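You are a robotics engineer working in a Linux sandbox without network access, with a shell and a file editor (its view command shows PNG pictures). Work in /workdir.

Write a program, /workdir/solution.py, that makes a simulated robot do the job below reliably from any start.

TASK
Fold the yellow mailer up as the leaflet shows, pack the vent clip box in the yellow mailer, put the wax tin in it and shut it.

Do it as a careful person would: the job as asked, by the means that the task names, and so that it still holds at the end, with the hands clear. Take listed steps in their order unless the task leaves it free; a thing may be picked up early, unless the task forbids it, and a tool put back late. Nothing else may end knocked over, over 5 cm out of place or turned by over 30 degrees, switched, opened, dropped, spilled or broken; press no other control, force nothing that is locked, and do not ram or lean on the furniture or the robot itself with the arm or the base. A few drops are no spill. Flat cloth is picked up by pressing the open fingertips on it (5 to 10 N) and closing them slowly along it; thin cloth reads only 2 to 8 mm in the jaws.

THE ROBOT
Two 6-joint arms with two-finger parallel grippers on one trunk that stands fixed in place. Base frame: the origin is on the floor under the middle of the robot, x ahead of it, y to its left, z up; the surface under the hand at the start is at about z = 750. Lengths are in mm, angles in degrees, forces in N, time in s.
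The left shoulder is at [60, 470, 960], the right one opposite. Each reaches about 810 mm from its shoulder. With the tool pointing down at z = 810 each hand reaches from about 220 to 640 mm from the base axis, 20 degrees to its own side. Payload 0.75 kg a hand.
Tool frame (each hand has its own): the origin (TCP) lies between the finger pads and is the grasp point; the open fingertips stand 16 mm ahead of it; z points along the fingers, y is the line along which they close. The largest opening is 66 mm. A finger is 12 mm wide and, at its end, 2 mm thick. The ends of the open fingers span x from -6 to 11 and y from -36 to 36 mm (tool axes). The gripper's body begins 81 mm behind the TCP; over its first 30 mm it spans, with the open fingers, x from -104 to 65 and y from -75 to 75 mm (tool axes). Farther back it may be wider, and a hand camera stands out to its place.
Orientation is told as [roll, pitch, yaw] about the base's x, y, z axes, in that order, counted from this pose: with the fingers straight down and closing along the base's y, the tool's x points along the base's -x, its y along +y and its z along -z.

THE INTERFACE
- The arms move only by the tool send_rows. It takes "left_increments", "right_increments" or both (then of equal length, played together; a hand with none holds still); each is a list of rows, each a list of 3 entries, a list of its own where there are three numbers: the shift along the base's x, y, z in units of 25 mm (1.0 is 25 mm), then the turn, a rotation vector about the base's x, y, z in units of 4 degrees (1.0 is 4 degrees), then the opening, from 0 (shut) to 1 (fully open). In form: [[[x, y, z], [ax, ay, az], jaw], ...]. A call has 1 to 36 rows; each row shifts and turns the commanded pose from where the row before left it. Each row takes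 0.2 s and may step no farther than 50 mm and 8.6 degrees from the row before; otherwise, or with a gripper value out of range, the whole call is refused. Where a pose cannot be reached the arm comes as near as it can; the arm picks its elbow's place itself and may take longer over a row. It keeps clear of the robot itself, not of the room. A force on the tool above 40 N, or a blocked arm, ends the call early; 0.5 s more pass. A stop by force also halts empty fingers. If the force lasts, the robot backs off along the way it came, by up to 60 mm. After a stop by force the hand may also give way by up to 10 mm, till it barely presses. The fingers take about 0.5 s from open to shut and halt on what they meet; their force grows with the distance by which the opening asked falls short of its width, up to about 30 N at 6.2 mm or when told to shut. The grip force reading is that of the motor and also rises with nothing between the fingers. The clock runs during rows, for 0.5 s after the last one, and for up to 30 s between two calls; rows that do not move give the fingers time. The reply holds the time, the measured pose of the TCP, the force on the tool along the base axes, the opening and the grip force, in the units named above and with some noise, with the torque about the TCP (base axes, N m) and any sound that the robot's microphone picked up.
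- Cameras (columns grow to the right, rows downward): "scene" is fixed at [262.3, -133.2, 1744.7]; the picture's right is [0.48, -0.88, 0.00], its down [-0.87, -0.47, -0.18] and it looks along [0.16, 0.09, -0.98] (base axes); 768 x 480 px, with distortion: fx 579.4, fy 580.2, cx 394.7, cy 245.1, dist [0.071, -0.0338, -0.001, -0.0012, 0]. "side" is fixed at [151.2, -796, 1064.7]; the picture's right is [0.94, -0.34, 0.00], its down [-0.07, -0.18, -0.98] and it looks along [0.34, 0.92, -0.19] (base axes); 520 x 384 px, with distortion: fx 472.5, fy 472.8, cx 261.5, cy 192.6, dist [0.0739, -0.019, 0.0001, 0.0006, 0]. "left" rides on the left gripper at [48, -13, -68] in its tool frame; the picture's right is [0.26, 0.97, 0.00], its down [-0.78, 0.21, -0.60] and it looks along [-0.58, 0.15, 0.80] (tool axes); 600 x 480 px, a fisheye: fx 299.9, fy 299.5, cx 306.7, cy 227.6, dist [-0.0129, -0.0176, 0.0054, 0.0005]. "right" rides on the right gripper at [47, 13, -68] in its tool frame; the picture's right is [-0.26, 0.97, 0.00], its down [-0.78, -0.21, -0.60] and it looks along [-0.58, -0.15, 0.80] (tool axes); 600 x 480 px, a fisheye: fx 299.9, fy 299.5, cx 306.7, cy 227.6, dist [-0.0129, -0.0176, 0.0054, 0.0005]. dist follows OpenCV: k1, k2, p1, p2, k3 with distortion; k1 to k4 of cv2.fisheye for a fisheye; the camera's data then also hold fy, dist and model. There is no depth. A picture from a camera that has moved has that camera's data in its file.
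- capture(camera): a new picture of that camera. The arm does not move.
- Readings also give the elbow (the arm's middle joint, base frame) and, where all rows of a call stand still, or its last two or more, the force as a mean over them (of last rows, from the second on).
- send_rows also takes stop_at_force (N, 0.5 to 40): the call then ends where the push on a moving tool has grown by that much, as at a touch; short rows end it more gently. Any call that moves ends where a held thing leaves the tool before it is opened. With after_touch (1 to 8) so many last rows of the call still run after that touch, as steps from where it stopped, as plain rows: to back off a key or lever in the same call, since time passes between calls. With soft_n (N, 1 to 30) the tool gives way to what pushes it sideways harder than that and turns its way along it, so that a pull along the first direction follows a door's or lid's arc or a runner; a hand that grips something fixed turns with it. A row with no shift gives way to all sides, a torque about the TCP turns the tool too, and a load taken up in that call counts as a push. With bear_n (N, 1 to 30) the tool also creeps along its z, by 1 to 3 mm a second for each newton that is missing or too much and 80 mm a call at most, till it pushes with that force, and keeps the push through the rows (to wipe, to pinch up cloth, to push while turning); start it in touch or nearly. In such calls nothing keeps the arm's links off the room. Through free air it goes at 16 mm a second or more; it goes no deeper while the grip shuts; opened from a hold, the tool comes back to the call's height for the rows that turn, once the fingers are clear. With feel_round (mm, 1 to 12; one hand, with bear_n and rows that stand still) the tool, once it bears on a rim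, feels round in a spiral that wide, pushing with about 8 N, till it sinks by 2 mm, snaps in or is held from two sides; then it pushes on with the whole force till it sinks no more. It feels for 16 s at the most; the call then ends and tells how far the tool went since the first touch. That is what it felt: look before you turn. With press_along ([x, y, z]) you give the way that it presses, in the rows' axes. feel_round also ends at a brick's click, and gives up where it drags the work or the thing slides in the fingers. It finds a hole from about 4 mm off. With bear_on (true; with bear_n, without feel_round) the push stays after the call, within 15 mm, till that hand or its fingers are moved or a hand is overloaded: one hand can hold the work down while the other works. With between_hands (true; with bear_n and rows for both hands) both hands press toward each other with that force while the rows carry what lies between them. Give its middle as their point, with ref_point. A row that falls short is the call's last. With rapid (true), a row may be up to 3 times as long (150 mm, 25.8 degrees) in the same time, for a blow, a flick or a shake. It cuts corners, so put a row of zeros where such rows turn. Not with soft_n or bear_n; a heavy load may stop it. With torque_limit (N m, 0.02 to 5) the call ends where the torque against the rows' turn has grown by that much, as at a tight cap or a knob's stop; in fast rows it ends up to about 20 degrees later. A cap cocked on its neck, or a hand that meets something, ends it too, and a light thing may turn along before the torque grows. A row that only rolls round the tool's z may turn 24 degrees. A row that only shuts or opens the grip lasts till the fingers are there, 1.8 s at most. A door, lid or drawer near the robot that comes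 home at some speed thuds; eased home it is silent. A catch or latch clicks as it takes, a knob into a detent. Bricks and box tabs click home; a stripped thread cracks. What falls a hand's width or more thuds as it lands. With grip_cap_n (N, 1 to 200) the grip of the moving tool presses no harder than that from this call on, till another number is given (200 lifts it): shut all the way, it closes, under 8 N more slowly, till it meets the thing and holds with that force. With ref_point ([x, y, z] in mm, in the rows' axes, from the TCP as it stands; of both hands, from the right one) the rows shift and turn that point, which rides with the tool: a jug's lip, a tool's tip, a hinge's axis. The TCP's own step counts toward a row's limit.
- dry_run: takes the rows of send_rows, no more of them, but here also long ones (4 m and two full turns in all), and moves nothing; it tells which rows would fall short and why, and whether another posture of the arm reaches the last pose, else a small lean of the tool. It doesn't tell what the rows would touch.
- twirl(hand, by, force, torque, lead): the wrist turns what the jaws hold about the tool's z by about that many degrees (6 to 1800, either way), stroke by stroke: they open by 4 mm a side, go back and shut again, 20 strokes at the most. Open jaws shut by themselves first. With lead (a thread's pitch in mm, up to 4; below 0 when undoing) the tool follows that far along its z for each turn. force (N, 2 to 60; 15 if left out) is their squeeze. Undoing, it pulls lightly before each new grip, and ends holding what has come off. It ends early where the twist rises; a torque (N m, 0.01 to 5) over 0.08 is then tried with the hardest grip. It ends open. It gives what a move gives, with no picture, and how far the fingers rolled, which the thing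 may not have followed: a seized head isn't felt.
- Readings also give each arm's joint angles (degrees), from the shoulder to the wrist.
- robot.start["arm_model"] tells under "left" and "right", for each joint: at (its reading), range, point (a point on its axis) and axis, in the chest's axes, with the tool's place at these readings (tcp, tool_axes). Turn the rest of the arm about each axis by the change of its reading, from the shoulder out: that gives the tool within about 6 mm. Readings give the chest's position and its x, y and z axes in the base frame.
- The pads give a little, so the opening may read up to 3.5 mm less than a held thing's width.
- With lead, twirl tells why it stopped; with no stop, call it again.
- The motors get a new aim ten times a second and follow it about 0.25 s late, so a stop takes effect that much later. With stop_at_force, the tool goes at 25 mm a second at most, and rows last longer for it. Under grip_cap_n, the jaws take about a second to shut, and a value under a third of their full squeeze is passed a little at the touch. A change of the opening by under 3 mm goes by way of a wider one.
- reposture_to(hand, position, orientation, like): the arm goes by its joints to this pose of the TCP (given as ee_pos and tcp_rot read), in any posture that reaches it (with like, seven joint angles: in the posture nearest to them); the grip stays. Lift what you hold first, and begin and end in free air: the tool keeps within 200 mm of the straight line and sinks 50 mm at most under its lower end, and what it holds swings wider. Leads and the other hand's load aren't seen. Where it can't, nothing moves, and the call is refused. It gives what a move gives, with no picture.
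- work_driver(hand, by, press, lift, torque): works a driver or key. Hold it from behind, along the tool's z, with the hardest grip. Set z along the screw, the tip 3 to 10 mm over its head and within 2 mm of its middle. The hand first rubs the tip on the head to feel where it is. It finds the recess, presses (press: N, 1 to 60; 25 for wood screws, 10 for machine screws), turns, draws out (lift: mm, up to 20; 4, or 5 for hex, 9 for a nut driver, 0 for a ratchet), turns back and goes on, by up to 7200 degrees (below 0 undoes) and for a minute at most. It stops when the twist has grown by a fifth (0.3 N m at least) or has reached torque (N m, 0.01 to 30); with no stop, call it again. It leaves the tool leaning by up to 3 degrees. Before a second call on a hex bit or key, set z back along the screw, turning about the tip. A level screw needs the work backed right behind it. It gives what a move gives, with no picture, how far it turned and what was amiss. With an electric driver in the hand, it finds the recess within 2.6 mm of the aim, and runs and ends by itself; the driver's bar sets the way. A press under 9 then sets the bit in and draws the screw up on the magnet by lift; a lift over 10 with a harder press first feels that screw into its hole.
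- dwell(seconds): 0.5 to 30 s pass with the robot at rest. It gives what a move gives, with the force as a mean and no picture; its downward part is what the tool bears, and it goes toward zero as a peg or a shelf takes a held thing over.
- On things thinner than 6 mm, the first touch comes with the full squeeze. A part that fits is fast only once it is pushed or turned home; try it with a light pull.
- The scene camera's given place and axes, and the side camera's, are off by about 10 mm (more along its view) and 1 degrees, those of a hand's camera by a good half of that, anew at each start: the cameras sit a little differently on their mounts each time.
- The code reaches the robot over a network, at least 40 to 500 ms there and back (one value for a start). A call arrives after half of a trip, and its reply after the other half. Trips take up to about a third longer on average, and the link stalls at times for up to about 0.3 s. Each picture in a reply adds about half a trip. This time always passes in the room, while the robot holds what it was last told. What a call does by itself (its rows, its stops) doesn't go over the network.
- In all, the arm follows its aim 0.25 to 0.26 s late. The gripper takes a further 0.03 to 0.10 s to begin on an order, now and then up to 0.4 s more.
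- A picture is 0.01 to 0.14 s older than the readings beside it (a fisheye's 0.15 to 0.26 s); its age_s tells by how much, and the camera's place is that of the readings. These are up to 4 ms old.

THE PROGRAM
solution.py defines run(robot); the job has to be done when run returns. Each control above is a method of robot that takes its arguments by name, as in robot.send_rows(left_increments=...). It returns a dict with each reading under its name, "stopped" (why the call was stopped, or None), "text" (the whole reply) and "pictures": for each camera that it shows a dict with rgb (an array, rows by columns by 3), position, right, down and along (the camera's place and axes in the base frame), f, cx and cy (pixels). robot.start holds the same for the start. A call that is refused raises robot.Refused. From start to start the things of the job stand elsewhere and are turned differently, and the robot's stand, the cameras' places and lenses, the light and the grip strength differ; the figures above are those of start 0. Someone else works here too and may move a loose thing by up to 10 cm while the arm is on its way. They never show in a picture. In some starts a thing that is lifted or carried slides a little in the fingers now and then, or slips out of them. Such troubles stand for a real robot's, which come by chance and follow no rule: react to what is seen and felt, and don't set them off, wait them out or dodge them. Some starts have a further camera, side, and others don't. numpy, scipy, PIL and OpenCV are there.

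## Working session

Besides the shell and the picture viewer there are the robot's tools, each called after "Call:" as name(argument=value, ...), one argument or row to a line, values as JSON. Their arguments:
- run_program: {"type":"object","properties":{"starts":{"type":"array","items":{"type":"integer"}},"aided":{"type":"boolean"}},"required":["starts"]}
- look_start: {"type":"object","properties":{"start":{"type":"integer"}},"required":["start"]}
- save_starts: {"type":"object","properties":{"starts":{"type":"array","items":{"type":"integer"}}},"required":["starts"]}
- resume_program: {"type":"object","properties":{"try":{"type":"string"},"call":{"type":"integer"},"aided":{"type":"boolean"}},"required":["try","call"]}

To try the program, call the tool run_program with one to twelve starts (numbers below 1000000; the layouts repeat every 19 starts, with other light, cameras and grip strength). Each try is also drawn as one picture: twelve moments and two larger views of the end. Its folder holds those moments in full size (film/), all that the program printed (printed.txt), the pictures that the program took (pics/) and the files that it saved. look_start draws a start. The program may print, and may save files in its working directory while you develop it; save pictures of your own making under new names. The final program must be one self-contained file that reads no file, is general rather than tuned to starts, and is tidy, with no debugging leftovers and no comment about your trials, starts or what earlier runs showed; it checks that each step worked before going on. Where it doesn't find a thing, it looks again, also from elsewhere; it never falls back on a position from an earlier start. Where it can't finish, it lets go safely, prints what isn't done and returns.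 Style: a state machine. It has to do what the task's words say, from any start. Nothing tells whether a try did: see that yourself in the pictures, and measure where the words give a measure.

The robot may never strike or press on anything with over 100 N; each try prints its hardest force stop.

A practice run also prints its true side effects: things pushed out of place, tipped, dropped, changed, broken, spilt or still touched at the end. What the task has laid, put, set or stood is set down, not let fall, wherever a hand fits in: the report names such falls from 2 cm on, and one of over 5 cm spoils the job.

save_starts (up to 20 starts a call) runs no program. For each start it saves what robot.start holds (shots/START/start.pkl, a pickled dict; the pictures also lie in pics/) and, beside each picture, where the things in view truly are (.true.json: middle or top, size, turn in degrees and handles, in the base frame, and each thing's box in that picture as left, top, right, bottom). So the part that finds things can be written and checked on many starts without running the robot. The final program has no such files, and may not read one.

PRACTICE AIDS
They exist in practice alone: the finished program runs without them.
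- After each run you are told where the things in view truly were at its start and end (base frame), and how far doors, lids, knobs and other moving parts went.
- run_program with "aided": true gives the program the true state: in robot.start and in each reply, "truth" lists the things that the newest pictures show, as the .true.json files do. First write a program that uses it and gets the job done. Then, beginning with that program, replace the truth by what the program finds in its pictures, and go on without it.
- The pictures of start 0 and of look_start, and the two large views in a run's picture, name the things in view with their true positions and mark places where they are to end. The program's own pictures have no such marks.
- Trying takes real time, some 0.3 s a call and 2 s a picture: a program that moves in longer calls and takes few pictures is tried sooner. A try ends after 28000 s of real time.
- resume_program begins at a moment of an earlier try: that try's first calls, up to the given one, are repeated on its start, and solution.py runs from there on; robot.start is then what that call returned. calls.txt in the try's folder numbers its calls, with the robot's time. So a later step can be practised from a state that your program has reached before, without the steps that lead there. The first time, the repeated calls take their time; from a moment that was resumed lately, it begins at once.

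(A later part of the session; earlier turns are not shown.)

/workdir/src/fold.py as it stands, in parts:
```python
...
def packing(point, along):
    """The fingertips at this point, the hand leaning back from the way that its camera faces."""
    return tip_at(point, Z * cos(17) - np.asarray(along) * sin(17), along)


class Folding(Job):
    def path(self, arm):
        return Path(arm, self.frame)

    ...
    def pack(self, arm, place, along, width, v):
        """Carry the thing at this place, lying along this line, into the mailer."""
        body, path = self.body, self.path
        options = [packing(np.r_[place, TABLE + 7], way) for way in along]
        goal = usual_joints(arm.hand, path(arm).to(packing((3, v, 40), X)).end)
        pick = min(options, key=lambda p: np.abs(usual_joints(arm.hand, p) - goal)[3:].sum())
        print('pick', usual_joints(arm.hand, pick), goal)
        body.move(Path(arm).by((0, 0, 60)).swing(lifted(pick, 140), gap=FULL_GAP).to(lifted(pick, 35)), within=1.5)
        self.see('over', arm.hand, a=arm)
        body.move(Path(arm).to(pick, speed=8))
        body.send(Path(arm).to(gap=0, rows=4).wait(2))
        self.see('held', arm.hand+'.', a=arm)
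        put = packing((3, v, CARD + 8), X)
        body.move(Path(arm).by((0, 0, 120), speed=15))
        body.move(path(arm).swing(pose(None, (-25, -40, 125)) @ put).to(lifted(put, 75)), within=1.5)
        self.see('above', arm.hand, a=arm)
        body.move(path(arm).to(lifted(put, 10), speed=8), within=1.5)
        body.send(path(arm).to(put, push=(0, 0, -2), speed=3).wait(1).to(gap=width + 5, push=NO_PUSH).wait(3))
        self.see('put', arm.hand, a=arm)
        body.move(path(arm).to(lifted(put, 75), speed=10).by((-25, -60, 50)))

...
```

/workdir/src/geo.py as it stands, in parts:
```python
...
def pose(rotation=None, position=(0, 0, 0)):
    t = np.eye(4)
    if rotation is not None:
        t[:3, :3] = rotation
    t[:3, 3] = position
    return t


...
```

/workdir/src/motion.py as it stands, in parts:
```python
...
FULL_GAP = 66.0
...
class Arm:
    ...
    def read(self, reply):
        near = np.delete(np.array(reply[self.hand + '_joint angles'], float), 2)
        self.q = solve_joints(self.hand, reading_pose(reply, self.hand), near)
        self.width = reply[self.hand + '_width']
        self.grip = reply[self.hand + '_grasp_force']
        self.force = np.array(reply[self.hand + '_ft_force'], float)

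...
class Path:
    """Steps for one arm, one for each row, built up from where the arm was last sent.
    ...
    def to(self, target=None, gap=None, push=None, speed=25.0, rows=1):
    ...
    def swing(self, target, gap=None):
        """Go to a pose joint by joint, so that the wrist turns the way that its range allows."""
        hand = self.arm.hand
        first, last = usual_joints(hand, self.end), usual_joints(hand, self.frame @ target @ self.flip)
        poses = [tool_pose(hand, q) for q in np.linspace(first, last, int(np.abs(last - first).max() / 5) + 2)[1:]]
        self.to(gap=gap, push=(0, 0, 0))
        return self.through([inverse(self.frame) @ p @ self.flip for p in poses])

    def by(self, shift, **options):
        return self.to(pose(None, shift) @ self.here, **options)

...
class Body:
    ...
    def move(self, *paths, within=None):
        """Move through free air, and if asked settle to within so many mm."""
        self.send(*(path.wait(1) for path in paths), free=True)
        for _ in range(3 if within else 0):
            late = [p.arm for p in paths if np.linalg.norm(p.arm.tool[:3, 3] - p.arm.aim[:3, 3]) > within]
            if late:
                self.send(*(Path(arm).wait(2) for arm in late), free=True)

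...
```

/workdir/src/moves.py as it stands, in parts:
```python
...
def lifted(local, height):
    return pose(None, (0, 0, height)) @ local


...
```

```bash
cd /workdir; cat src/calib.py src/job0.py src/dev_head.py src/kin.py build.py exp24.py last.sh
```

```text
# ---------------------------------------------------------------- the flat blank and the fingers in pictures

TABLE = 750.0
CARD = 3.0
NOMINAL_MOUNT = {hand: pose(np.array([[0.2588 * s, -0.7765, -0.5745], [0.9659, 0.2081 * s, 0.1539 * s],
                                      [0, -0.5948, 0.8039]]), (47.3, -12.5 * s, -68.4))
                 for hand, s in SIDE.items()}
# Half of the blank's outline (u away from the robot, v to the left), from the middle of its floor.
HALF_OUTLINE = np.array([
    (-95, 0), (-96.5, 5.5), (-100, 8.8), (-105.1, 10), (-105.1, 90), (-103, 91), (-103, 107.5), (-87.7, 132),
    (-54, 132), (-50.5, 128.7), (-47.7, 132), (-47.7, 152.4), (-44, 152.4), (-41, 216.2), (41, 216.2),
    (44, 152.4), (47.7, 152.4), (47.7, 132), (50.5, 128.7), (54, 132), (87.7, 132), (103, 107.5), (104, 90),
    (109.4, 82), (112.3, 93.6), (118.9, 105.1), (134, 121.5), (146.8, 132), (171.7, 132), (188.9, 82), (195.4, 82),
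    (195.4, 76.7), (234, 76.7), (242, 74.6), (247.4, 69), (249.4, 61), (249.4, 0)])


def nudge(x):
    """A small motion from a shift (mm) and a rotation vector (degrees)."""
    return pose(from_rotvec(x[3:6]), x[:3])


def flat_pose(x, y, yaw):
    """The mailer's frame: on the table under the middle of its floor."""
    return pose(turn(Z, yaw), (x, y, TABLE))


def outline_samples():
    """Points on the blank's upper outline, with their outward directions."""
    points, normals = [], []
    for a, b in zip(HALF_OUTLINE[:-1], HALF_OUTLINE[1:]):
        length = np.linalg.norm(b - a)
        if length >= 12:
            d = (b - a) / length
            for t in np.linspace(3, length - 3, max(2, int(length / 4))):
                for s in (1, -1):
                    points.append((a[0] + d[0] * t, s * (a[1] + d[1] * t), CARD))
                    normals.append((-d[1], s * d[0], 0))
    return np.array(points), np.array(normals)


def yellow_mask(rgb):
    rgb = cv2.GaussianBlur(rgb.astype(np.float32), (0, 0), 0.8)
    r, g, b = rgb[..., 0], rgb[..., 1], rgb[..., 2]
    return ((np.minimum(r, g) - b) > 0.38 * (np.maximum(r, g) + 10)) & (r > 0.9 * g) & (g > 0.6 * r)


def top_view(picture, camera, image, box, height, cell):
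    """An image laid onto a level plane; rows run along the base's x, columns along its y."""
    xs, ys = np.arange(box[0], box[1], cell), np.arange(box[2], box[3], cell)
    grid = np.stack(list(np.meshgrid(xs, ys, indexing='ij')) + [np.full((len(xs), len(ys)), height)], -1)
    pixels = Lens(picture).project(apply(inverse(camera), grid)).astype(np.float32)
    return cv2.remap(image, pixels[..., 0], pixels[..., 1], cv2.INTER_LINEAR)


def search_blank(picture, camera):
    """The flat blank's rough place (x, y, yaw) and how well it matches (0 to 1)."""
    cell, box = 4.0, (-50, 800, -600, 600)
    seen = top_view(picture, camera, yellow_mask(picture['rgb']).astype(np.float32), box, TABLE + CARD, cell)
    outline = np.r_[HALF_OUTLINE, HALF_OUTLINE[::-1] * (1, -1)]
    best = (-1.0, None)
    for yaw in range(-60, 61, 2):
        shape = np.zeros((150, 150), np.float32)
        corners = (outline @ turn(Z, yaw)[:2, :2].T / cell + 75)[:, ::-1]
        cv2.fillPoly(shape, [np.round(corners * 8).astype(np.int32)], 1.0, shift=3)
        rim = cv2.dilate(shape, np.ones((9, 9), np.uint8)) - shape
        _, score, _, at = cv2.minMaxLoc(cv2.matchTemplate(seen, (shape - rim) / shape.sum(), cv2.TM_CCORR))
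        if score > best[0]:
            best = (score, np.array([box[0] + (at[1] + 75) * cell, box[2] + (at[0] + 75) * cell, yaw]))
    return best[1], best[0]


def edge_normals(lens, to_camera, points, tangents, outwards):
    """Pixels of edge points and the edges' normals there, pointing outward."""
    p = lens.project(apply(to_camera, points))
    t = lens.project(apply(to_camera, points + 0.5 * tangents)) - p
    o = lens.project(apply(to_camera, points + 0.5 * outwards)) - p
    n = np.stack([t[:, 1], -t[:, 0]], 1) / np.maximum(np.linalg.norm(t, axis=1, keepdims=True), 1e-9)
    return p, n * np.where((n * o).sum(1) < 0, -1.0, 1.0)[:, None]


def profiles(image, p, n, reach):
    """The image along each normal, in half pixels, from reach + 5 pixels inside to as far outside."""
    at = (p[:, None] + n[:, None] * np.arange(-reach - 5, reach + 5.01, 0.5)[None, :, None]).astype(np.float32)
    return cv2.remap(image, at[..., 0], at[..., 1], cv2.INTER_LINEAR)


def strongest_step(drop, allowed, reach, least):
    """Where along each profile the allowed drop is greatest (pixels), and whether it is a clear one."""
    rows = np.arange(len(drop))
    k = np.clip((drop * allowed).argmax(1), 1, drop.shape[1] - 2)
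    a, b, c = drop[rows, k - 1], drop[rows, k], drop[rows, k + 1]
    good = (b > least) & allowed[rows, k] & (b >= a) & (b >= c)
    return k / 2 - reach + 0.25 * (a - c) / np.minimum(a - 2 * b + c, -1e-3), good


def edge_errors(lens, to_camera, points, pixels, normals):
    return ((lens.project(apply(to_camera, points)) - pixels) * normals).sum(1)


def fit_blank(picture, camera):
    """Refine a camera's pose in the flat blank's frame. Gives it with the edge points that fit."""
    lens = Lens(picture)
    points, outwards = outline_samples()
    rgb = cv2.GaussianBlur(picture['rgb'].astype(np.float32), (0, 0), 0.7)
    chroma, value = rgb[..., 1] - rgb[..., 2], rgb.max(2)
    edges = None
    for reach in (30, 20, 12, 6, 3, 3):
        p, n = edge_normals(lens, inverse(camera), points, np.cross(outwards, Z), outwards)
        c, v = profiles(chroma, p, n, reach), profiles(value, p, n, reach)
        purity = c / (v + 10)
        allowed = (purity[:, 4:-16] > 0.4) & (purity[:, 18:-2] < 0.33) & (v[:, 20:] > 60)
        offset, good = strongest_step(c[:, 8:-12] - c[:, 12:-8], allowed, reach, 10)
        if good.sum() < 30:
            return camera, None
        edges = (points[good], (p + n * offset[:, None])[good], n[good])
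        damping = 0.15 if reach > 6 else 0.02
        fit = least_squares(lambda x: np.r_[edge_errors(lens, inverse(camera @ nudge(x)), *edges), x * damping],
                            np.zeros(6), loss='soft_l1' if reach > 6 else 'cauchy', f_scale=max(0.5, reach / 8))
        camera = camera @ nudge(fit.x)
    close = np.abs(edge_errors(lens, inverse(camera), *edges)) < 1.0
    return camera, tuple(part[close] for part in edges) if close.sum() >= 60 else None


FINGER_X = 3.5      # the middle of a fingertip along the tool's x


def finger_section(gap, side, back):
    """The four corners of a finger, so many mm back from its tip."""
    x0, x1 = FINGER_X - 4.95 - 0.344 * back, FINGER_X + 4.95 + 0.21 * back
    y0, y1 = gap / 2 - 0.13 + 0.091 * back, gap / 2 + 1.46 + 0.407 * back
    return np.array([(x, side * y, TIP - back) for x, y in ((x0, y0), (x1, y0), (x1, y1), (x0, y1))])


def finger_outline(gap, eye):
    """Points, tangents and outward directions on both fingers' outlines as seen from eye."""
    samples = []
    for side in (1, -1):
        corners = np.r_[finger_section(gap, side, 0), finger_section(gap, side, 32)]
        for i, j in [(k, (k + 1) % 4) for k in range(4)] + [(k, k + 4) for k in range(4)]:
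            a, b = corners[i], corners[j]
            beside = (corners - eye) @ unit(np.cross(a - eye, b - eye))
            length = np.linalg.norm(b - a)
            if length > 5 and (beside.min() > -1e-3 or beside.max() < 1e-3):
                for t in np.linspace(1.5 / length, 1 - 1.5 / length, 8 if length < 15 else 14):
                    point = a + (b - a) * t
                    samples.append((point, (b - a) / length, unit(point - corners.mean(0))))
    return [np.array(part) for part in zip(*samples)]


def fit_fingers(shots, mount):
    """A hand camera's pose on its hand, from the open fingers in its (picture, gap) shots."""
    lens = Lens(shots[0][0])
    values = [cv2.GaussianBlur(p['rgb'][..., :2].astype(np.float32).mean(2), (0, 0), 0.7) for p, _ in shots]
    x = np.zeros(6)
    for reach in (30, 30, 20, 12, 6, 3, 3):
        found = []
        for value, (_, gap) in zip(values, shots):
            camera = mount @ nudge(x)
            points, tangents, outwards = finger_outline(gap, camera[:3, 3])
            p, n = edge_normals(lens, inverse(camera), points, tangents, outwards)
            v = profiles(value, p, n, reach)
            allowed = (v[:, :-20] < 62) & (v[:, 2:-18] < 62)
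            offset, good = strongest_step(v[:, 12:-8] - v[:, 8:-12], allowed, reach, 12)
            found.append((points[good], (p + n * offset[:, None])[good], n[good]))
        edges = [np.concatenate(part) for part in zip(*found)]
        weights = np.array([0.1, 0.1, 0.1, 3, 3, 3])
        x = least_squares(lambda x: np.r_[edge_errors(lens, inverse(mount @ nudge(x)), *edges), x * weights], x,
                          loss='soft_l1' if reach > 6 else 'cauchy', f_scale=max(0.5, reach / 10)).x
    close = np.abs(edge_errors(lens, inverse(mount @ nudge(x)), *edges)) < 1.0
    return mount @ nudge(x), close.sum() / (len(shots) * len(points))


def solve_calibration(views, mounts, place):
    """Joint offsets, hand camera mounts and the blank's place from views of (hand, joints, camera in blank)."""
    def unpack(x):
        parts = {}
        for k, hand in enumerate(HANDS):
            own = x[3 + 12 * k:15 + 12 * k]
            parts[hand] = (own[:6], about((0, 0, TIP), unit(own[9:] + 1e-9), np.linalg.norm(own[9:]))
                           @ pose(None, own[6:9]) @ mounts[hand])
        return flat_pose(*x[:3]), parts

    def errors(x):
        frame, parts = unpack(x)
        out = []
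        for hand, q, seen in views:
            bias, mount = parts[hand]
            read, true = tool_pose(hand, q + bias), frame @ seen @ inverse(mount)
            out.append(np.r_[(true[:3, 3] - read[:3, 3]) / 1.0, to_rotvec(true[:3, :3] @ read[:3, :3].T) / 0.3])
        return np.array(out)

    spread = np.r_[50, 50, 10, np.tile([0.8, 0.7, 1.0, 2, 2, 2, 0.2, 0.2, 0.2, 0.5, 0.5, 0.5], 2)]
    first = np.r_[place, np.zeros(24)]
    x = least_squares(lambda x: np.r_[errors(x).ravel(), (x - first) / spread], first, loss='soft_l1', f_scale=2).x
    return unpack(x) + (errors(x),)


class Job:
    def __init__(self, robot):
        self.body = Body(robot)
        self.left, self.right = self.body.arms['left'], self.body.arms['right']

    def park(self, *arms):
        self.body.move(*(Path(arm).to(pose(DOWN, (290, 340 * arm.side, 1050)), gap=FULL_GAP) for arm in arms))

    def survey(self):
        body = self.body
        self.park(self.left, self.right)
        picture = body.picture('scene')
        place, score = search_blank(picture, camera_pose(picture))
        scene, edges = fit_blank(picture, inverse(flat_pose(*place)) @ camera_pose(picture))
        print('blank', place, score, len(edges[0]))
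        views, mounts = [], {}
        for arm in (self.left, self.right):
            s = arm.side
            shots = []
            for (u, v, z), along, cam in (((20, 70, 150), (0, -0.2, -1), (-1, 0, 0)),
                                          ((30, 60, 90), (0.3, -0.7, -1), (-1, 0, 0)),
                                          ((-10, 40, 80), (0.1, -0.5, -1), (-0.3, 1, 0)),
                                          ((-20, 90, 80), (0.1, 0.1, -1), (-0.5, 1, 0)),
                                          ((0, 70, 90), (0.6, -0.3, -1), (-1, 0.3, 0))):
                at = apply(flat_pose(*place), (u, s * v, z))
                body.move(Path(arm).to(pose(facing(np.multiply(along, (1, s, 1)), np.multiply(cam, (1, s, 1))), at)).wait(1))
                shots.append((body.picture(arm.hand), arm.width, arm.q))
            mounts[arm.hand], share = fit_fingers([shot[:2] for shot in shots], NOMINAL_MOUNT[arm.hand])
            print('fingers', share, mounts[arm.hand][:3, 3])
            for picture, _, q in shots:
                seen, edges = fit_blank(picture, inverse(flat_pose(*place)) @ tool_pose(arm.hand, q) @ mounts[arm.hand])
                if edges:
                    views.append((arm.hand, q, seen))
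            body.move(Path(arm).to(pose(DOWN, (320, 260 * s, 950))))
        self.frame, parts, errors = solve_calibration(views, mounts, place)
        print(np.abs(errors).max(0), self.frame[:3, 3], to_rotvec(self.frame[:3, :3]))
        for hand, (bias, mount) in parts.items():
            body.arms[hand].bias, body.arms[hand].mount = bias, mount
            print(hand, bias, mount[:3, 3])
        self.scene = self.frame @ scene


# ---------------------------------------------------------------- dev helpers
import pickle, base64, zlib, time, sys, types
_m=types.ModuleType('sol'); sys.modules['sol']=_m
def _reg():
    for n,c in list(globals().items()):
        if isinstance(c,type) and c.__module__ in('<run_path>','__main__','sol'): c.__module__='sol'; setattr(_m,n,c)
_logf=open('log.txt','w')
_print=print
def print(*a,**k): _print(*a,**k,file=_logf,flush=True)
np.set_printoptions(precision=1, suppress=True, linewidth=170)
TNAME={'front wall':'front','back wall':'back','lid':'lid','tuck flap':'tuck'}
for _h in HANDS: TNAME.update({_h+' '+a:_h+' '+b for a,b in(('front ear','front ear'),('back ear','back ear'),('outer wall','outer'),('wall top','top'),('inner wall','inner'),('lid wing','wing'))})
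SHORT={n:(''.join(w[0] for w in n.split()).upper() if n not in('lid','tuck') else n.upper()) for n in CREASES}
PIVOT={'front':(-46.5,0),'back':(46.5,0),'lid':(105.7,0),'tuck':(195.4,0)}
for _h,_s in SIDE.items(): PIVOT.update({_h+' '+a:(u,_s*v) for a,u,v in(('front ear',-76.6,90),('back ear',76.7,90),('outer',0,93.2),('top',0,152.3),('inner',0,159.1),('wing',148.9,82))})
def truth_state(truth,fresh,full=False):
    ang={TNAME[n[14:]]:t['now'] for n,t in truth.items() if n[14:] in TNAME and n.startswith('yellow')}
    m=truth['yellow mailer']; fr={TNAME[n[14:]]:t for n,t in fresh.items() if n[14:] in TNAME and n.startswith('yellow')}
    free=[k for k in CREASES if k not in fr]
    x0=np.r_[m['centre'][0],m['centre'][1],m['yaw']+90.,0,0,0,[ang.get(k,0) for k in free]]
    def un(x): return flat_pose(*x[:3])@nudge(np.r_[0,0,x[3],x[4],x[5],0]),{**ang,**dict(zip(free,x[6:]))}
    def res(x):
        F,A=un(x); P=panel_poses(A); o=[apply(F@P[PANELS[k][0]],np.r_[PIVOT[k],1.5])-t['pivot'] for k,t in fr.items()]
        if 'yellow mailer' in fresh: o+=[apply(F,(0,0,1.5))-m['centre'],[x[2]-x0[2]]]
        return np.concatenate(o+[(x-x0)*np.r_[.01,.01,.01,.1,.1,.1,np.full(len(free),.01)]])
    x=least_squares(res,x0,loss='soft_l1').x
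    if np.abs(x-x0).max()>120: x0[6:]=np.where([k in('front','back') for k in free],80,x0[6:]); x=least_squares(res,x0,loss='soft_l1').x
    return (x[:6] if full else x[:3]),un(x)[1]
class Spy:
    def __init__(self, robot, calls=0, truth=None):
        self.r=robot; self.start=robot.start; self.Refused=robot.Refused; self.calls=calls; self.truth=truth or {}; self.log=[]; self.note(robot.start); self.shots=[]; self.body=None; self.t=0; self.label=''
    def note(self,r):
        self.last=r
        if 'time' in r: self.t=r['time']; self.fresh={}
        for t in r.get('truth') or []: self.truth[t['name']]=t; self.fresh[t['name']]=t
    def send_rows(self,**k):
        r=self.r.send_rows(**k); self.calls+=1; self.note(r)
        self.log.append((self.calls,k,{a:b for a,b in r.items() if a not in('pictures','text')}))
        known=('time','left_','right_','chest','left joints','right joints','stops so far')
        for l in r['text'].split('\n'):
            if not l.startswith(known): print('   !',self.calls,l[:260])
        return r
    def capture(self,camera):
        r=self.r.capture(camera=camera); self.calls+=1; self.note(r)
        if self.body:
            p=dict(r['pictures'][camera]); p['rgb']=cv2.imencode('.png',p['rgb'])[1]
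            self.shots.append(dict(call=self.calls,t=self.t,camera=camera,pic=p,label=self.label,truth=dict(self.truth),fresh=self.fresh,arms={h:(a.tool,a.width,a.mount) for h,a in self.body.arms.items()},scene=getattr(self.job,'scene',None),off=getattr(self.job,'off',None)))
        return r
    def dwell(self,**k):
        r=self.r.dwell(**k); self.calls+=1; self.note(r); return r
    def dry_run(self,**k):
        r=self.r.dry_run(**k); self.calls+=1; return r
    def angles(self):
        if 'yellow mailer' not in self.truth: return ''
        x,ang=truth_state(self.truth,self.fresh,True); x=x if np.abs(x[3:]).max()>1.5 else x[:3]; fr={TNAME.get(n[14:]) for n in self.fresh}
        return 'M%s '%x+' '.join('%s%s %.0f'%(SHORT[n],'' if n in fr else '?',ang[n]) for n in CREASES if abs(ang.get(n,0))>=2.5)
def dump_state(spy,name,obj):
    _reg(); body=obj.body; r=body.robot; body.robot=None
    pickle.dump((spy.calls,obj,spy.truth),open('state_%s.pkl'%name,'wb')); body.robot=r
    print('== state',name,'call',spy.calls)
def load_state(robot,blob):
    _reg(); calls,obj,truth=pickle.loads(zlib.decompress(base64.b64decode(blob)))
    spy=Spy(robot,calls,truth); obj.body.robot=spy
    return spy,obj
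class Lab:
    def __init__(s,robot):
        if BLOB: s.spy,s.job=load_state(robot,BLOB)
        else:
            s.spy=Spy(robot); s.job=Job(s.spy); s.job.survey(); s.job.body.picture('scene')
            x,_=truth_state(s.spy.truth,s.spy.fresh); s.job.off=s.job.frame@inverse(flat_pose(*x)); print('off',s.job.frame[:3,3]-flat_pose(*x)[:3,3],to_rotvec(s.job.off[:3,:3])); s.save('cal')
        s.body=s.job.body; s.L,s.R=s.job.left,s.job.right; s.pics=[]; s.spy.body=s.body; s.spy.job=s.job; s.paths=[]
        s.job.__class__=Folding; Folding.see=staticmethod(s.see); Folding.save=staticmethod(s.save); Folding.sync=staticmethod(s.sync)
        send=Body.send
        def logged(self,*paths,free=False):
            n=max(len(p.steps) for p in paths)
            rec=dict(call=s.spy.calls+1,label=s.spy.label,free=free,frame=s.job.frame,angles=dict(getattr(s.job,'angles',{})),q={h:a.q for h,a in self.arms.items()},steps={h:[(a.aim,a.gap)]*n for h,a in self.arms.items()},moving=[p.arm.hand for p in paths])
            for p in paths: p.wait(n-len(p.steps)); rec['steps'][p.arm.hand]=[x[:2] for x in p.steps]
            s.paths.append(rec); send(self,*paths,free=free)
        Body.send=logged
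    def save(s,name): dump_state(s.spy,name,s.job)
    def tip(s,p,along,cam,y=0):
        return s.job.frame@pose(facing(along,cam),p)@pose(None,(-FINGER_X,-y,-TIP))
    def where(s,a,y=0): return apply(inverse(s.job.frame)@a.tool,(FINGER_X,y,TIP))
    def see(s,label,*cams,a=None,y=0):
        s.spy.label=label
        for c in cams:
            p=s.body.picture(c.rstrip('.'))
            if not c.endswith('.'):
                im=p['rgb'].copy(); im=im[:,84:684].copy() if c=='scene' else im; cv2.putText(im,label,(8,22),0,.8,(255,0,0),2); s.pics.append(im)
        print('%-10s t%.0f'%(label,s.spy.t),'%s F%s w%.1f g%.0f'%(s.where(a,y),a.force.round().astype(int),a.width,getattr(a,'grip',0)) if a else '',s.spy.angles())
    def sync(s,label,*cams,**k):
        s.see(label,*(cams or('scene.',)),**k)
        x,s.job.angles=truth_state(s.spy.truth,s.spy.fresh); s.job.frame=s.job.off@flat_pose(*x); return x
    def done(s,cols=4,h=320):
        ims=[cv2.resize(i,(int(h*1.25),h),interpolation=cv2.INTER_AREA) for i in s.pics]
        if ims:
            while len(ims)%cols and len(ims)>cols: ims.append(ims[0]*0)
            cv2.imwrite('sheet.png',np.vstack([np.hstack(ims[i:i+cols]) for i in range(0,len(ims),cols)])[...,::-1])
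        pickle.dump(s.spy.log,open('moves.pkl','wb')); pickle.dump(s.paths,open('paths.pkl','wb')); pickle.dump(s.spy.shots,open('shots.pkl','wb'))
def run(robot):
    lab=Lab(robot)
    try: main(lab,lab.body,lab.L,lab.R)
    except Trouble as e: print('TROUBLE',e); lab.see('trouble',*[c for c in('side','scene','left','right') if c in lab.body.cameras])
    finally: lab.done()


def arm_frames(hand, q):
    """Points and axes of the six joints, and the tool's pose, at joint angles q (degrees)."""
    s = SIDE[hand]
    axes = [-s * Z, Y, Y, Z, Y, Z]
    links = [(60, s * 470, 960), (0, 0, 0), (60, 0, 300), (0, 0, 300), (0, 0, 0), (0, 0, 0)]
    axes[3], axes[5] = -s * Z, -s * Z
    t = np.eye(4)
    points, directions = [], []
    for link, axis, angle in zip(links, axes, q):
        t = t @ pose(turn(axis, angle), link)
        points.append(t[:3, 3])
        directions.append(t[:3, :3] @ axis)
    return np.array(points), np.array(directions), t @ pose(None, (0, 0, 199.7))


def tool_pose(hand, q):
    return arm_frames(hand, q)[2]


def solve_joints(hand, target, near):
    """Joint angles that put the tool at target; the wrist is kept nearest to the angles near."""
    s = SIDE[hand]
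    w = target[:3, 3] - 199.7 * target[:3, 2] - (60, s * 470, 960)
    upper, fore, crook = math.hypot(60, 300), 300.0, math.atan2(60, 300)
    span = min(np.linalg.norm(w), upper + fore - 0.01)
    bend = math.acos(np.clip((span ** 2 - upper ** 2 - fore ** 2) / (2 * upper * fore), -1, 1))
    lean = math.atan2(math.hypot(w[0], w[1]), w[2])
    lean -= math.atan2(fore * math.sin(bend), upper + fore * math.cos(bend))
    q = np.degrees([-s * math.atan2(w[1], w[0]), lean - crook, bend + crook])
    r = (turn(Z, -s * q[0]) @ turn(Y, q[1] + q[2])).T @ target[:3, :3]
    wrists = []
    for flip in (1, -1):
        pitch = math.atan2(flip * math.hypot(r[0, 2], r[1, 2]), r[2, 2])
        roll = math.atan2(flip * r[1, 2], flip * r[0, 2])
        spin = math.atan2(flip * r[2, 1], -flip * r[2, 0])
        wrist = np.degrees([-s * roll, pitch, -s * spin])
        wrists.append(near[3:] + (wrist - near[3:] + 180) % 360 - 180)
    return np.r_[q, min(wrists, key=lambda a: np.abs(a - near[3:]).sum())]


def usual_joints(hand, target):
    """Joint angles for target with the wrist bent the way it is at the start."""
    q = solve_joints(hand, target, np.zeros(6))
    if q[4] < 0:
        q = q * (1, 1, 1, 1, -1, 1) + (0, 0, 0, 180, 0, 180)
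    return (q + 180) % 360 - 180


def jacobian(hand, q):
    """Shift of the TCP (mm) and turn of the tool (degrees) for one degree of each joint."""
    points, axes, tool = arm_frames(hand, q)
    return np.r_[np.cross(axes, tool[:3, 3] - points).T * math.pi / 180, axes.T]


def weight_torques(hand, q):
    """Rough torques (N m) with which the motors bear the arm's own weight."""
    p, axes, tool = arm_frames(hand, q)
    masses = [(0.8, 1, p[1] + 0.68 * (p[2] - p[1])), (0.32, 2, p[2] + 0.35 * (p[3] - p[2])),
              (0.41, 3, p[2] + 0.84 * (p[3] - p[2])), (0.115, 4, p[3] + 45 * tool[:3, 2]),
              (0.75, 5, p[3] + 100 * tool[:3, 2] - 10 * tool[:3, 0])]
    torques = np.zeros(6)
    for mass, link, centre in masses:
        arms = centre - p[:link + 1]
        torques[:link + 1] += (axes[:link + 1, 0] * arms[:, 1] - axes[:link + 1, 1] * arms[:, 0]) * mass * 0.00981
    return torques


def facing(along, camera_side):
    """Tool axes: fingers point along `along`, the hand camera sits toward `camera_side`."""
    z = unit(along)
    x = unit(np.asarray(camera_side, float) - z * np.dot(camera_side, z))
    return np.array([x, np.cross(z, x), z]).T


def between(a, b, t):
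    """The pose a share t of the way from a to b."""
    rotation = from_rotvec(to_rotvec(b[:3, :3] @ a[:3, :3].T) * t) @ a[:3, :3]
    return pose(rotation, a[:3, 3] + (b[:3, 3] - a[:3, 3]) * t)
import sys,base64,zlib,pickle,glob
# build.py main.py [run state]
parts=['geo','kin','calib','model','moves','motion']+[p for p in('job0','fold') if glob.glob(f'src/{p}.py')]+['dev_head']
src=''.join(open(f'src/{p}.py').read() for p in parts)
blob=None
if len(sys.argv)>2:
    run=sorted(glob.glob(f'runs/{sys.argv[2]}*'))[0]
    raw=open(f'{run}/state_{sys.argv[3]}.pkl','rb').read()
    blob=base64.b64encode(zlib.compress(raw)).decode()
    import pickletools
    print(run,'call',next(a for o,a,_ in pickletools.genops(raw) if o.name.startswith('BININT')))
open('solution.py','w').write(src+f'\nBLOB={blob!r}\n'+open(sys.argv[1]).read())
def main(lab,body,L,R):
    job=lab.job; path=job.path; lab.sync('start','left.','right.')
    T=lab.spy.truth; b,t=T['vent clip box'],T['wax tin']
    body.move(path(R).by((-20,-100,40)),path(L).by((-20,-60,40)))
    a=turn(Z,b['yaw'])@X
    job.pack(L,apply(job.off,b['centre'])[:2],[a,-a],46,-30); lab.sync('packed','left.')
    job.pack(R,apply(job.off,t['centre'])[:2],[turn(Z,k)@X for k in range(0,360,20)],54,-26); lab.sync('packed','right','scene')
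    print(T['vent clip box']['centre'],T['vent clip box']['yaw'],T['wax tin']['centre']); lab.save('packed')
    job.hold_strip(L); job.fold_wing(R); lab.sync('wing','right','side'); lab.save('wing1')
#!/bin/bash
# last.sh [n]: logs of the newest n run folders
for r in $(ls -d /workdir/runs/* | tail -${1:-1}); do echo "## $r"; cat $r/log.txt; done
cp $r/sheet.png /workdir/pics/a.png 2>/dev/null
[ -z "$1" ] && cd /workdir && python3 post.py $(basename $r)
true
```

```bash
cd /workdir; cat geom.py; cat d9.py; ls runs | tail -5; ls runs/040*; cat runs/040*/printed.txt | cut -c1-400
```

```text
# offline clearance checker
exec(open('/workdir/dev.py').read())
for _p in ('calib','model','moves'): exec(open(f'/workdir/src/{_p}.py').read())
from scipy.spatial import ConvexHull
def boxpts(x,y,z): return np.array([(a,b,c) for a in x for b in y for c in z],float)
def gripper_parts(hand,gap):
    s=SIDE[hand]; P={}
    for sd,n in((1,'f+'),(-1,'f-')):
        P[n]=np.r_[finger_section(gap,sd,0),finger_section(gap,sd,70)]
        b=finger_section(gap,sd,70); c=b.copy(); c[:,2]=-81; P[n+'b']=np.r_[b,c]
    P['rail']=np.r_[boxpts((-22,22),(-75,75),(-81,-102)),boxpts((-38,38),(-25,25),(-81,-102))]; P['motor']=boxpts((-26,26),(-28,28),(-100,-150))
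    P['cube']=boxpts((42,65),(-13*s-11,-13*s+11),(-65,-92))
    P['d405']=boxpts((-104,-58),(-22,22),(-85,-128))
    P['mount']=boxpts((-70,0),(-14,14),(-105,-140))
    P['wrist']=boxpts((-25,25),(-25,25),(-150,-225))
    return P
_H={}
def hulls(hand,gap):
    k=(hand,round(gap))
    if k not in _H: _H[k]={n:(p,np.unique(ConvexHull(p).equations.round(5),axis=0),surf(p)) for n,p in gripper_parts(hand,gap).items()}
    return _H[k]
def surf(p):
    h=ConvexHull(p); o=[p]
    for a,b,c in h.simplices:
        for i,j in((a,b),(b,c),(a,c)):
            n=int(np.linalg.norm(p[i]-p[j])/6)+2; o.append(np.linspace(p[i],p[j],n))
    return np.unique(np.concatenate(o).round(2),axis=0)
def _samples(poly):
    lo,hi=poly.min(0),poly.max(0)
    g=np.array([(a,b) for a in np.arange(lo[0],hi[0],2.0) for b in np.arange(lo[1],hi[1],2.0) if cv2.pointPolygonTest(poly.astype(np.float32),(float(a),float(b)),False)>=0])
    e=np.concatenate([np.linspace(a,b,int(np.linalg.norm(b-a))+2) for a,b in zip(poly,np.roll(poly,-1,0))])
    g=np.r_[g,e]; return np.c_[g,np.full(len(g),1.5)]
SAMP={n:_samples(v[3]) for n,v in PANELS.items()}
def sdist(eq,pts): return (pts@eq[:,:3].T+eq[:,3]).max(1)
def clear(hand,T,gap,frame,angles,other=None,near=12):
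    """list of (distance, part, thing)"""
    out=[]; H=hulls(hand,gap); PP=panel_poses(angles); Ti=inverse(T)
    for n,S in SAMP.items():
        q=apply(Ti@frame@PP[n],S)
        for k,(p,eq,_) in H.items():
            m=((q>p.min(0)-near-2)&(q<p.max(0)+near+2)).all(1)
            if m.any():
                d=sdist(eq,q[m]); i=d.argmin(); out.append((d[i]-1.5,k,n+str(S[m][i,:2].round().astype(int))))
    for k,(p,eq,sf) in H.items():
        w=apply(T,sf)
        out.append((np.maximum(w[:,2]-750,250-w[:,0]).min(),k,'table'))
        out.append((np.maximum(np.maximum(w[:,2]-838,w[:,0]-174),772-w[:,2]).min(),k,'stand'))
        if other:
            oh,oT,og=other; q=apply(inverse(oT),w)
            for k2,(p2,eq2,_) in hulls(oh,og).items(): out.append((sdist(eq2,q).min(),k,'other '+k2))
    return sorted(o for o in out if o[0]<near)
def fmt(o,n=4): return '; '.join('%s-%s %.0f'%(k,t,d) for d,k,t in o[:n])
HOME={'left':np.array([60.5,16,66,0,98,60.]),'right':np.array([60.5,16,66,0,98,60.])}
LIM=np.array([(-175,175),(-104,70),(2,178),(-175,175),(-105,126),(-175,175)])
def joints(hand,T,near=None):
    q=solve_joints(hand,T,HOME[hand] if near is None else near)
    err=np.linalg.norm(tool_pose(hand,q)[:3,3]-T[:3,3])
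    bad=' !!' if err>1 or (q<LIM[:,0]+2).any() or (q>LIM[:,1]-2).any() else ''
    return q,'q'+str(q.round().astype(int))+bad
def tipT(frame,p,along,cam,y=0): return frame@pose(facing(along,cam),p)@pose(None,(-FINGER_X,-y,-TIP))
def draw(frame,angles,grips,S=1.5,label=''):
    ims=[]
    for ax,(o1,o2),(w,h) in ((((0,-1,0),(-1,0,0)),(260,220),(520,400)),(((0,-1,0),(0,0,-1)),(260,290),(520,320)),(((1,0,0),(0,0,-1)),(220,290),(440,320))):
        im=np.full((int(400*S*.75),int(w*S*.75),3),255,np.uint8); A=np.array(ax,float).T
        f=lambda p:(((p-frame[:3,3])@A+(o1,o2))*S*.75).astype(np.int32)
        for b in (boxpts((250,640),(-300,300),(720,750)),boxpts((0,174),(-300,300),(772,838))):
            cv2.polylines(im,[cv2.convexHull(f(b))],True,(150,150,150),1)
        PP=panel_poses(angles)
        for n,v in PANELS.items(): cv2.polylines(im,[f(apply(frame@PP[n],np.c_[v[3],np.full(len(v[3]),1.5)]))],True,(200,150,0),2,cv2.LINE_AA)
        for hand,T,gap in grips:
            for k,p in gripper_parts(hand,gap).items(): cv2.polylines(im,[cv2.convexHull(f(apply(T,p)))],True,(255,0,0) if hand=='right' else (0,0,255),1,cv2.LINE_AA)
        cv2.putText(im,label,(5,15),0,.5,(0,0,0),1); ims.append(im)
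    return np.hstack(ims)
def load_shots(run):
    S=pickle.load(open(sorted(glob.glob(f'/workdir/runs/{run}*'))[0]+'/shots.pkl','rb'))
    for s in S: s['pic']['rgb']=cv2.imdecode(s['pic']['rgb'],1)
    return S
def shot_camera(s):
    c=s['camera']
    return s['scene'] if c=='scene' else camera_pose(s['pic']) if c=='side' else s['arms'][c][0]@s['arms'][c][2]

def check(label,frame,angles,grips,near=None,n=4,lim=12):
    """grips: {hand:(local pose, gap)}"""
    near=near if near is not None else {}
    W={h:(frame@T,g) for h,(T,g) in grips.items()}
    for k,(h,(T,g)) in enumerate(W.items()):
        o=[(oh,)+W[oh] for oh in W if oh!=h]
        near[h],txt=joints(h,T,near.get(h))
        print('%-9s %s %s | %s'%(label,h[0],txt,fmt(clear(h,T,g,frame,angles,o[0] if o and k==0 else None,lim),n)))
    return draw(frame,angles,[(h,T,g) for h,(T,g) in W.items()],label=label)
exec(open('geom.py').read()); exec(open('src/fold.py').read().split('class Folding')[0])
F=flat_pose(352,0,0); A={'front':88,'back':88}
for h in HANDS: A.update({h+' '+k:90 for k in('front ear','back ear','outer','top','inner')})
def c(label,ang,T,g,h='right',other=None):
    G={h:(for_side(SIDE[h],T),g)}
    if other is not None: o=[x for x in HANDS if x!=h][0]; G[o]=(for_side(SIDE[o],other),46)
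    return check(label,F,{**A,**ang},G,{k:usual_joints(k,F@v[0]) for k,v in G.items()},n=4,lim=15)
c('strip',{},on_strip(-88),46); c('strip',{'lid':50,'right wing':89},on_strip(-92),46)
W={'left wing':89,'right wing':89}; ims=[]
for l,t,lean,d in((0,0,-30,40),(35,10,-15,40),(55,25,0,38),(62,45,10,36),(58,70,20,33),(50,95,26,30),(48,115,28,28),(60,112,30,27),(67,106,32,26)):
    T=at_tuck(l,t,lean,d)
    c('t%d %d'%(l,t),{**W,'lid':l,'tuck':t},T,0,'left')
    print('       ',fmt([x for x in clear('left',F@for_side(1,T),0,flat_pose(2000,0,0),{},('right',F@on_strip(-92),46),40) if 'other' in x[2]],2))
036_start14
037_start14
038_start14
039_start14
040_start14
calls.txt
film
film.png
log.txt
moves.pkl
paths.pkl
pics
printed.txt
sheet.png
shots.pkl
solution.py
```

```bash
cd /workdir; cat runs/040*/log.txt | cut -c1-300; cat post.py; python3 post.py 040_start14; cat dev.py; nproc; free -g
```

```text
start      t0  M[357.1 -13.   -2.4] F? 87 B? 87 LFE 89 LBE 89 LO 90 LT 84 LI 95 RFE 89 RBE 89 RO 90 RT 84 RI 96
pick [  30.8   30.2  109.   -24.2   31.3 -113.5] [  62.5   42.2   77.1  -18.4   53.7 -109.2]
over       t428 [100.1 298.5  43. ] F[ 2 -1  3] w65.4 g0 M[357.2 -13.   -2.4] F 87 B? 87 LFE? 89 LBE 89 LO? 90 LT? 84 LI? 95 RFE 89 RBE 89 RO 90 RT 84 RI 96
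held       t433 [ 99.5 298.1   2.8] F[2 0 1] w44.2 g33 M[357.2 -13.   -2.4] F 87 B? 87 LFE? 89 LBE 89 LO? 90 LT? 84 LI? 95 RFE 89 RBE 89 RO 90 RT 84 RI 96
above      t442 [ 3.4 30.4 87.2] F[-2  6  1] w44.2 g33 M[320.4 -97.   -1.2  14.2  -0.   17.8] F? 86 B? 88 LFE 89 LBE 89 LO 90 LT 84 LI 95 RFE 89 RBE 89 RO 90 RT 84 RI 96
   ! 198 stopped in row 10 (left hand): the force on the tool passed its limit at 40 N (the readings are from after the stop); the commanded pose is now the measured one
TROUBLE a move ended early (stopped in row 10 (left hand): the force on the tool passed its limit at 40 N (the readings are from after the stop); the commanded pose is now the measured one)
trouble    t446  M[ 339.8 -115.    -3.2] F? 87 B? 81 LID? -3 LFE 89 LBE 89 LO 90 LT 84 LI 95 LW -6 RFE 89 RBE 89 RO 90 RT 84 RI 96
# post.py [run]: clearances along the recorded paths
import sys,os
exec(open('/workdir/geom.py').read())
run=sorted(glob.glob(f'/workdir/runs/{sys.argv[1]}*'))[0] if len(sys.argv)>1 else max(glob.glob('/workdir/runs/*'),key=os.path.getmtime)
for rec in pickle.load(open(run+'/paths.pkl','rb')):
    for h in rec['moving']:
        st=rec['steps'][h]; oh=[x for x in HANDS if x!=h][0]; worst={}; q=rec['q'][h]; q5=999; bad=''
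        for k,(T,g) in enumerate(st):
            q,txt=joints(h,T,q); q5=min(q5,abs(q[4]))
            if '!!' in txt: bad=txt
            if k%2 and k<len(st)-1 or k and np.allclose(T,st[k-1][0]): continue
            oT,og=rec['steps'][oh][k]
            for d,p,t in clear(h,T,g,rec['frame'],rec['angles'],(oh,oT,og) if np.linalg.norm(oT[:3,3]-T[:3,3])<300 else None,5):
                card=not t.startswith(('table','stand','other'))
                if not rec['free'] and (card or p in('f+','f-') and t=='table'): continue
                if card and p in('f+','f-') and k<2: continue
                key=(p,t.split('[')[0])
                if d<worst.get(key,(99,))[0]: worst[key]=(d,k)
        o=['%s-%s %.0f@%d/%d'%(*a,d,k,len(st)) for a,(d,k) in sorted(worst.items(),key=lambda x:x[1])[:3]]
        if o or bad or q5<12: print('  ~%d %s %s:'%(rec['call'],rec['label'],h[0]),'; '.join(o),bad,'q5=%.0f'%q5 if q5<12 else '')
exec(open('/workdir/src/geo.py').read());exec(open('/workdir/src/kin.py').read())
import pickle,glob,json,sys,os
np.set_printoptions(precision=2,suppress=True,linewidth=170)
def sheet(ims,cols,path,scale=1,rgb=True):
    ims=[cv2.resize(i,None,fx=scale,fy=scale,interpolation=cv2.INTER_AREA if scale<1 else cv2.INTER_CUBIC) for i in ims]
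    H=max(i.shape[0] for i in ims);W=max(i.shape[1] for i in ims)
    rows=(len(ims)+cols-1)//cols
    o=np.zeros((H*rows,W*cols,3),np.uint8)
    for k,i in enumerate(ims):
        if i.ndim==2: i=np.dstack([i]*3)
        o[k//cols*H:k//cols*H+i.shape[0],k%cols*W:k%cols*W+i.shape[1]]=i
    cv2.imwrite(path,o[...,::-1] if rgb else o)
def loadpic(base):
    p=json.load(open(base+'.json')); p['rgb']=cv2.imread(base+'.png')[...,::-1].copy(); return p
def rectify(pic,M,u0=-130,u1=280,v0=-240,v1=240,res=3,T=None,z=0):
    # top view in mailer frame M: up = +u, left = +v
    T=camera_pose(pic) if T is None else T
    uu=np.arange(u1,u0,-1/res); vv=np.arange(v1,v0,-1/res)
    P=np.stack(list(np.meshgrid(uu,vv,indexing='ij'))+[np.full((len(uu),len(vv)),z)],-1)
    px=Lens(pic).project(apply(inverse(T)@M,P)).astype(np.float32)
    return cv2.remap(pic['rgb'],px[...,0],px[...,1],cv2.INTER_CUBIC)
2
               total        used        free      shared  buff/cache   available
Mem:               3           0           3           0           0           3
Swap:              0           0           0
```

View /workdir/runs/040_start14/sheet.png

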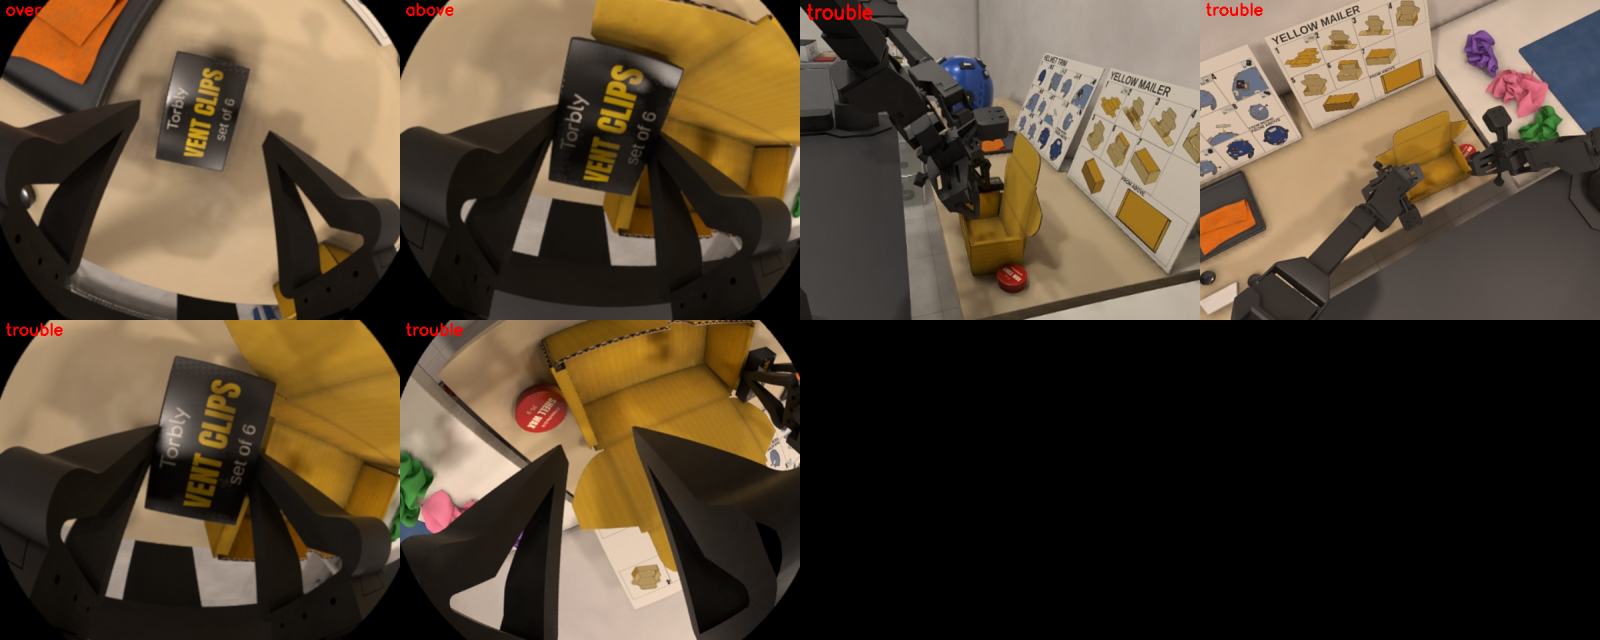

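```bash
cd /workdir; python3 - <<'E'
s=open('src/fold.py').read()
s=s.replace("""        body.move(Path(arm).by((0, 0, 60)).swing(lifted(pick, 140), gap=FULL_GAP).to(lifted(pick, 35)), within=1.5)""",
"""        gate = packing((-35, -200, 150), X)
        body.move(path(arm).swing(gate, gap=FULL_GAP))
        body.move(Path(arm).swing(lifted(pick, 150)).to(lifted(pick, 35)), within=1.5)""")
s=s.replace("""        body.move(Path(arm).by((0, 0, 120), speed=15))
        body.move(path(arm).swing(pose(None, (-25, -40, 125)) @ put).to(lifted(put, 75)), within=1.5)""",
"""        body.move(Path(arm).by((0, 0, 150), speed=15))
        body.move(path(arm).swing(gate).to(pose(None, (-20, 0, 100)) @ put).to(lifted(put, 75)), within=1.5)""")
s=s.replace("""        body.move(path(arm).to(lifted(put, 75), speed=10).by((-25, -60, 50)))""",
"""        body.move(path(arm).to(lifted(put, 75), speed=10).by((-25, 0, 30)).to(gate))""")
open('src/fold.py','w').write(s)
s=open('exp24.py').read()
s=s.replace("body.move(path(R).by((-20,-100,40)),path(L).by((-20,-60,40)))","body.move(path(R).by((-20,-100,40)),path(L).by((-20,-100,40)))")
open('exp24.py','w').write(s)
E
python3 build.py exp24.py 039 roll2
```

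```text
runs/039_start14 call 183
```

Call:
resume_program(
  try="039_start14",
  call=183,
  aided=true,
)

```text
start 14: the program ran to its end; ended at 551 s after 58 calls; force stops 0; side effects: mailer left side is still touched; mailer left roll is still touched; picture: runs/041_start14/film.png
truly, at the start (base frame, mm): yellow mailer middle [370.0, 50.0, 751.0], turned -90.0 degrees; vent clip box middle [470.0, 282.0, 758.0], turned 16.0 degrees; yellow mailer inside top [374.0, 50.0, 753.0], turned -90.0 degrees; wax tin middle [354.0, -222.0, 758.0], turned -72.0 degrees; yellow mailer left inner wall middle [370.0, 238.0, 751.0], turned to -0.0 degrees (shut 90.0, open 0.0); yellow mailer left wall top middle [370.0, 206.0, 751.0], turned to -0.0 degrees (shut 90.0, open 0.0); yellow mailer left outer wall middle [370.0, 173.0, 751.0], turned to -0.0 degrees (shut 90.0, open 0.0); yellow mailer left front ear middle [296.0, 160.0, 751.0], turned to -0.0 degrees (shut 90.0, open 0.0); yellow mailer left back ear middle [445.0, 160.0, 751.0], turned to 0.0 degrees (shut 90.0, open 0.0); yellow mailer right front ear middle [296.0, -60.0, 751.0], turned to -0.0 degrees (shut 90.0, open 0.0); yellow mailer right outer wall middle [370.0, -73.0, 751.0], turned to -0.0 degrees (shut 90.0, open 0.0); yellow mailer right wall top middle [370.0, -106.0, 751.0], turned to -0.0 degrees (shut 90.0, open 0.0); pivot cap middle [315.0, 415.0, 756.0], turned -90.0 degrees; yellow mailer right inner wall middle [370.0, -138.0, 751.0], turned to -0.0 degrees (shut 90.0, open 0.0); yellow mailer front wall middle [294.0, 50.0, 751.0], turned to 0.0 degrees (shut 90.0, open 0.0); yellow mailer left lid wing middle [520.0, 153.0, 751.0], turned to 0.0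 degrees (shut 90.0, open 0.0)
truly, at the end (base frame, mm): yellow mailer middle [341.0, -17.0, 752.0], turned -102.0 degrees; vent clip box middle [351.0, 19.0, 762.0], turned -13.0 degrees; yellow mailer inside top [345.0, -18.0, 753.0], turned -102.0 degrees; wax tin middle [419.0, -205.0, 758.0], turned -67.0 degrees; yellow mailer left wall top middle [361.0, 71.0, 811.0], turned to 84.2 degrees (shut 90.0, open 0.0); yellow mailer left outer wall middle [361.0, 74.0, 781.0], turned to 89.8 degrees (shut 90.0, open 0.0); yellow mailer left inner wall middle [360.0, 67.0, 782.0], turned to 95.1 degrees (shut 90.0, open 0.0); yellow mailer left front ear middle [334.0, 77.0, 780.0], turned to 89.4 degrees (shut 90.0, open 0.0); yellow mailer left lid wing middle [406.0, 74.0, 855.0], turned to -1.4 degrees (shut 90.0, open 0.0); yellow mailer left back ear middle [386.0, 65.0, 779.0], turned to 89.4 degrees (shut 90.0, open 0.0); yellow mailer right lid wing middle [359.0, -127.0, 856.0], turned to 4.4 degrees (shut 90.0, open 0.0); yellow mailer front wall middle [294.0, -7.0, 781.0], turned to 87.1 degrees (shut 90.0, open 0.0); yellow mailer lid middle [383.0, -26.0, 856.0], turned to 1.5 degrees (shut 90.0, open 0.0); yellow mailer back wall middle [386.0, -27.0, 782.0], turned to 91.3 degrees (shut 90.0, open 0.0); yellow mailer right wall top middle [322.0, -105.0, 812.0], turned to 83.6 degrees (shut 90.0, open 0.0); yellow mailer right back ear middle [347.0, -111.0, 780.0], turned to 89.4 degrees (shut 90.0, open 0.0)
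truly, parts that move: yellow mailer left inner wall turns from 90 (shut) to 0 (open) degrees: -0 at the start, -0 to 95.2 on the way, 95.1 at the end; yellow mailer left wall top turns from 90 (shut) to 0 (open) degrees: -0 at the start, -0 to 84.2 on the way, 84.2 at the end; yellow mailer left outer wall turns from 90 (shut) to 0 (open) degrees: -0 at the start, -0 to 90.5 on the way, 89.8 at the end; yellow mailer left front ear turns from 90 (shut) to 0 (open) degrees: -0 at the start, -0 to 90.2 on the way, 89.4 at the end; yellow mailer left back ear turns from 90 (shut) to 0 (open) degrees: 0 at the start, 0 to 90.2 on the way, 89.4 at the end; yellow mailer right front ear turns from 90 (shut) to 0 (open) degrees: -0 at the start, -0 to 89.3 on the way, 89.3 at the end; yellow mailer right outer wall turns from 90 (shut) to 0 (open) degrees: -0 at the start, -0 to 89.6 on the way, 89.6 at the end; yellow mailer right wall top turns from 90 (shut) to 0 (open) degrees: -0 at the start, -0 to 83.6 on the way, 83.6 at the end
```

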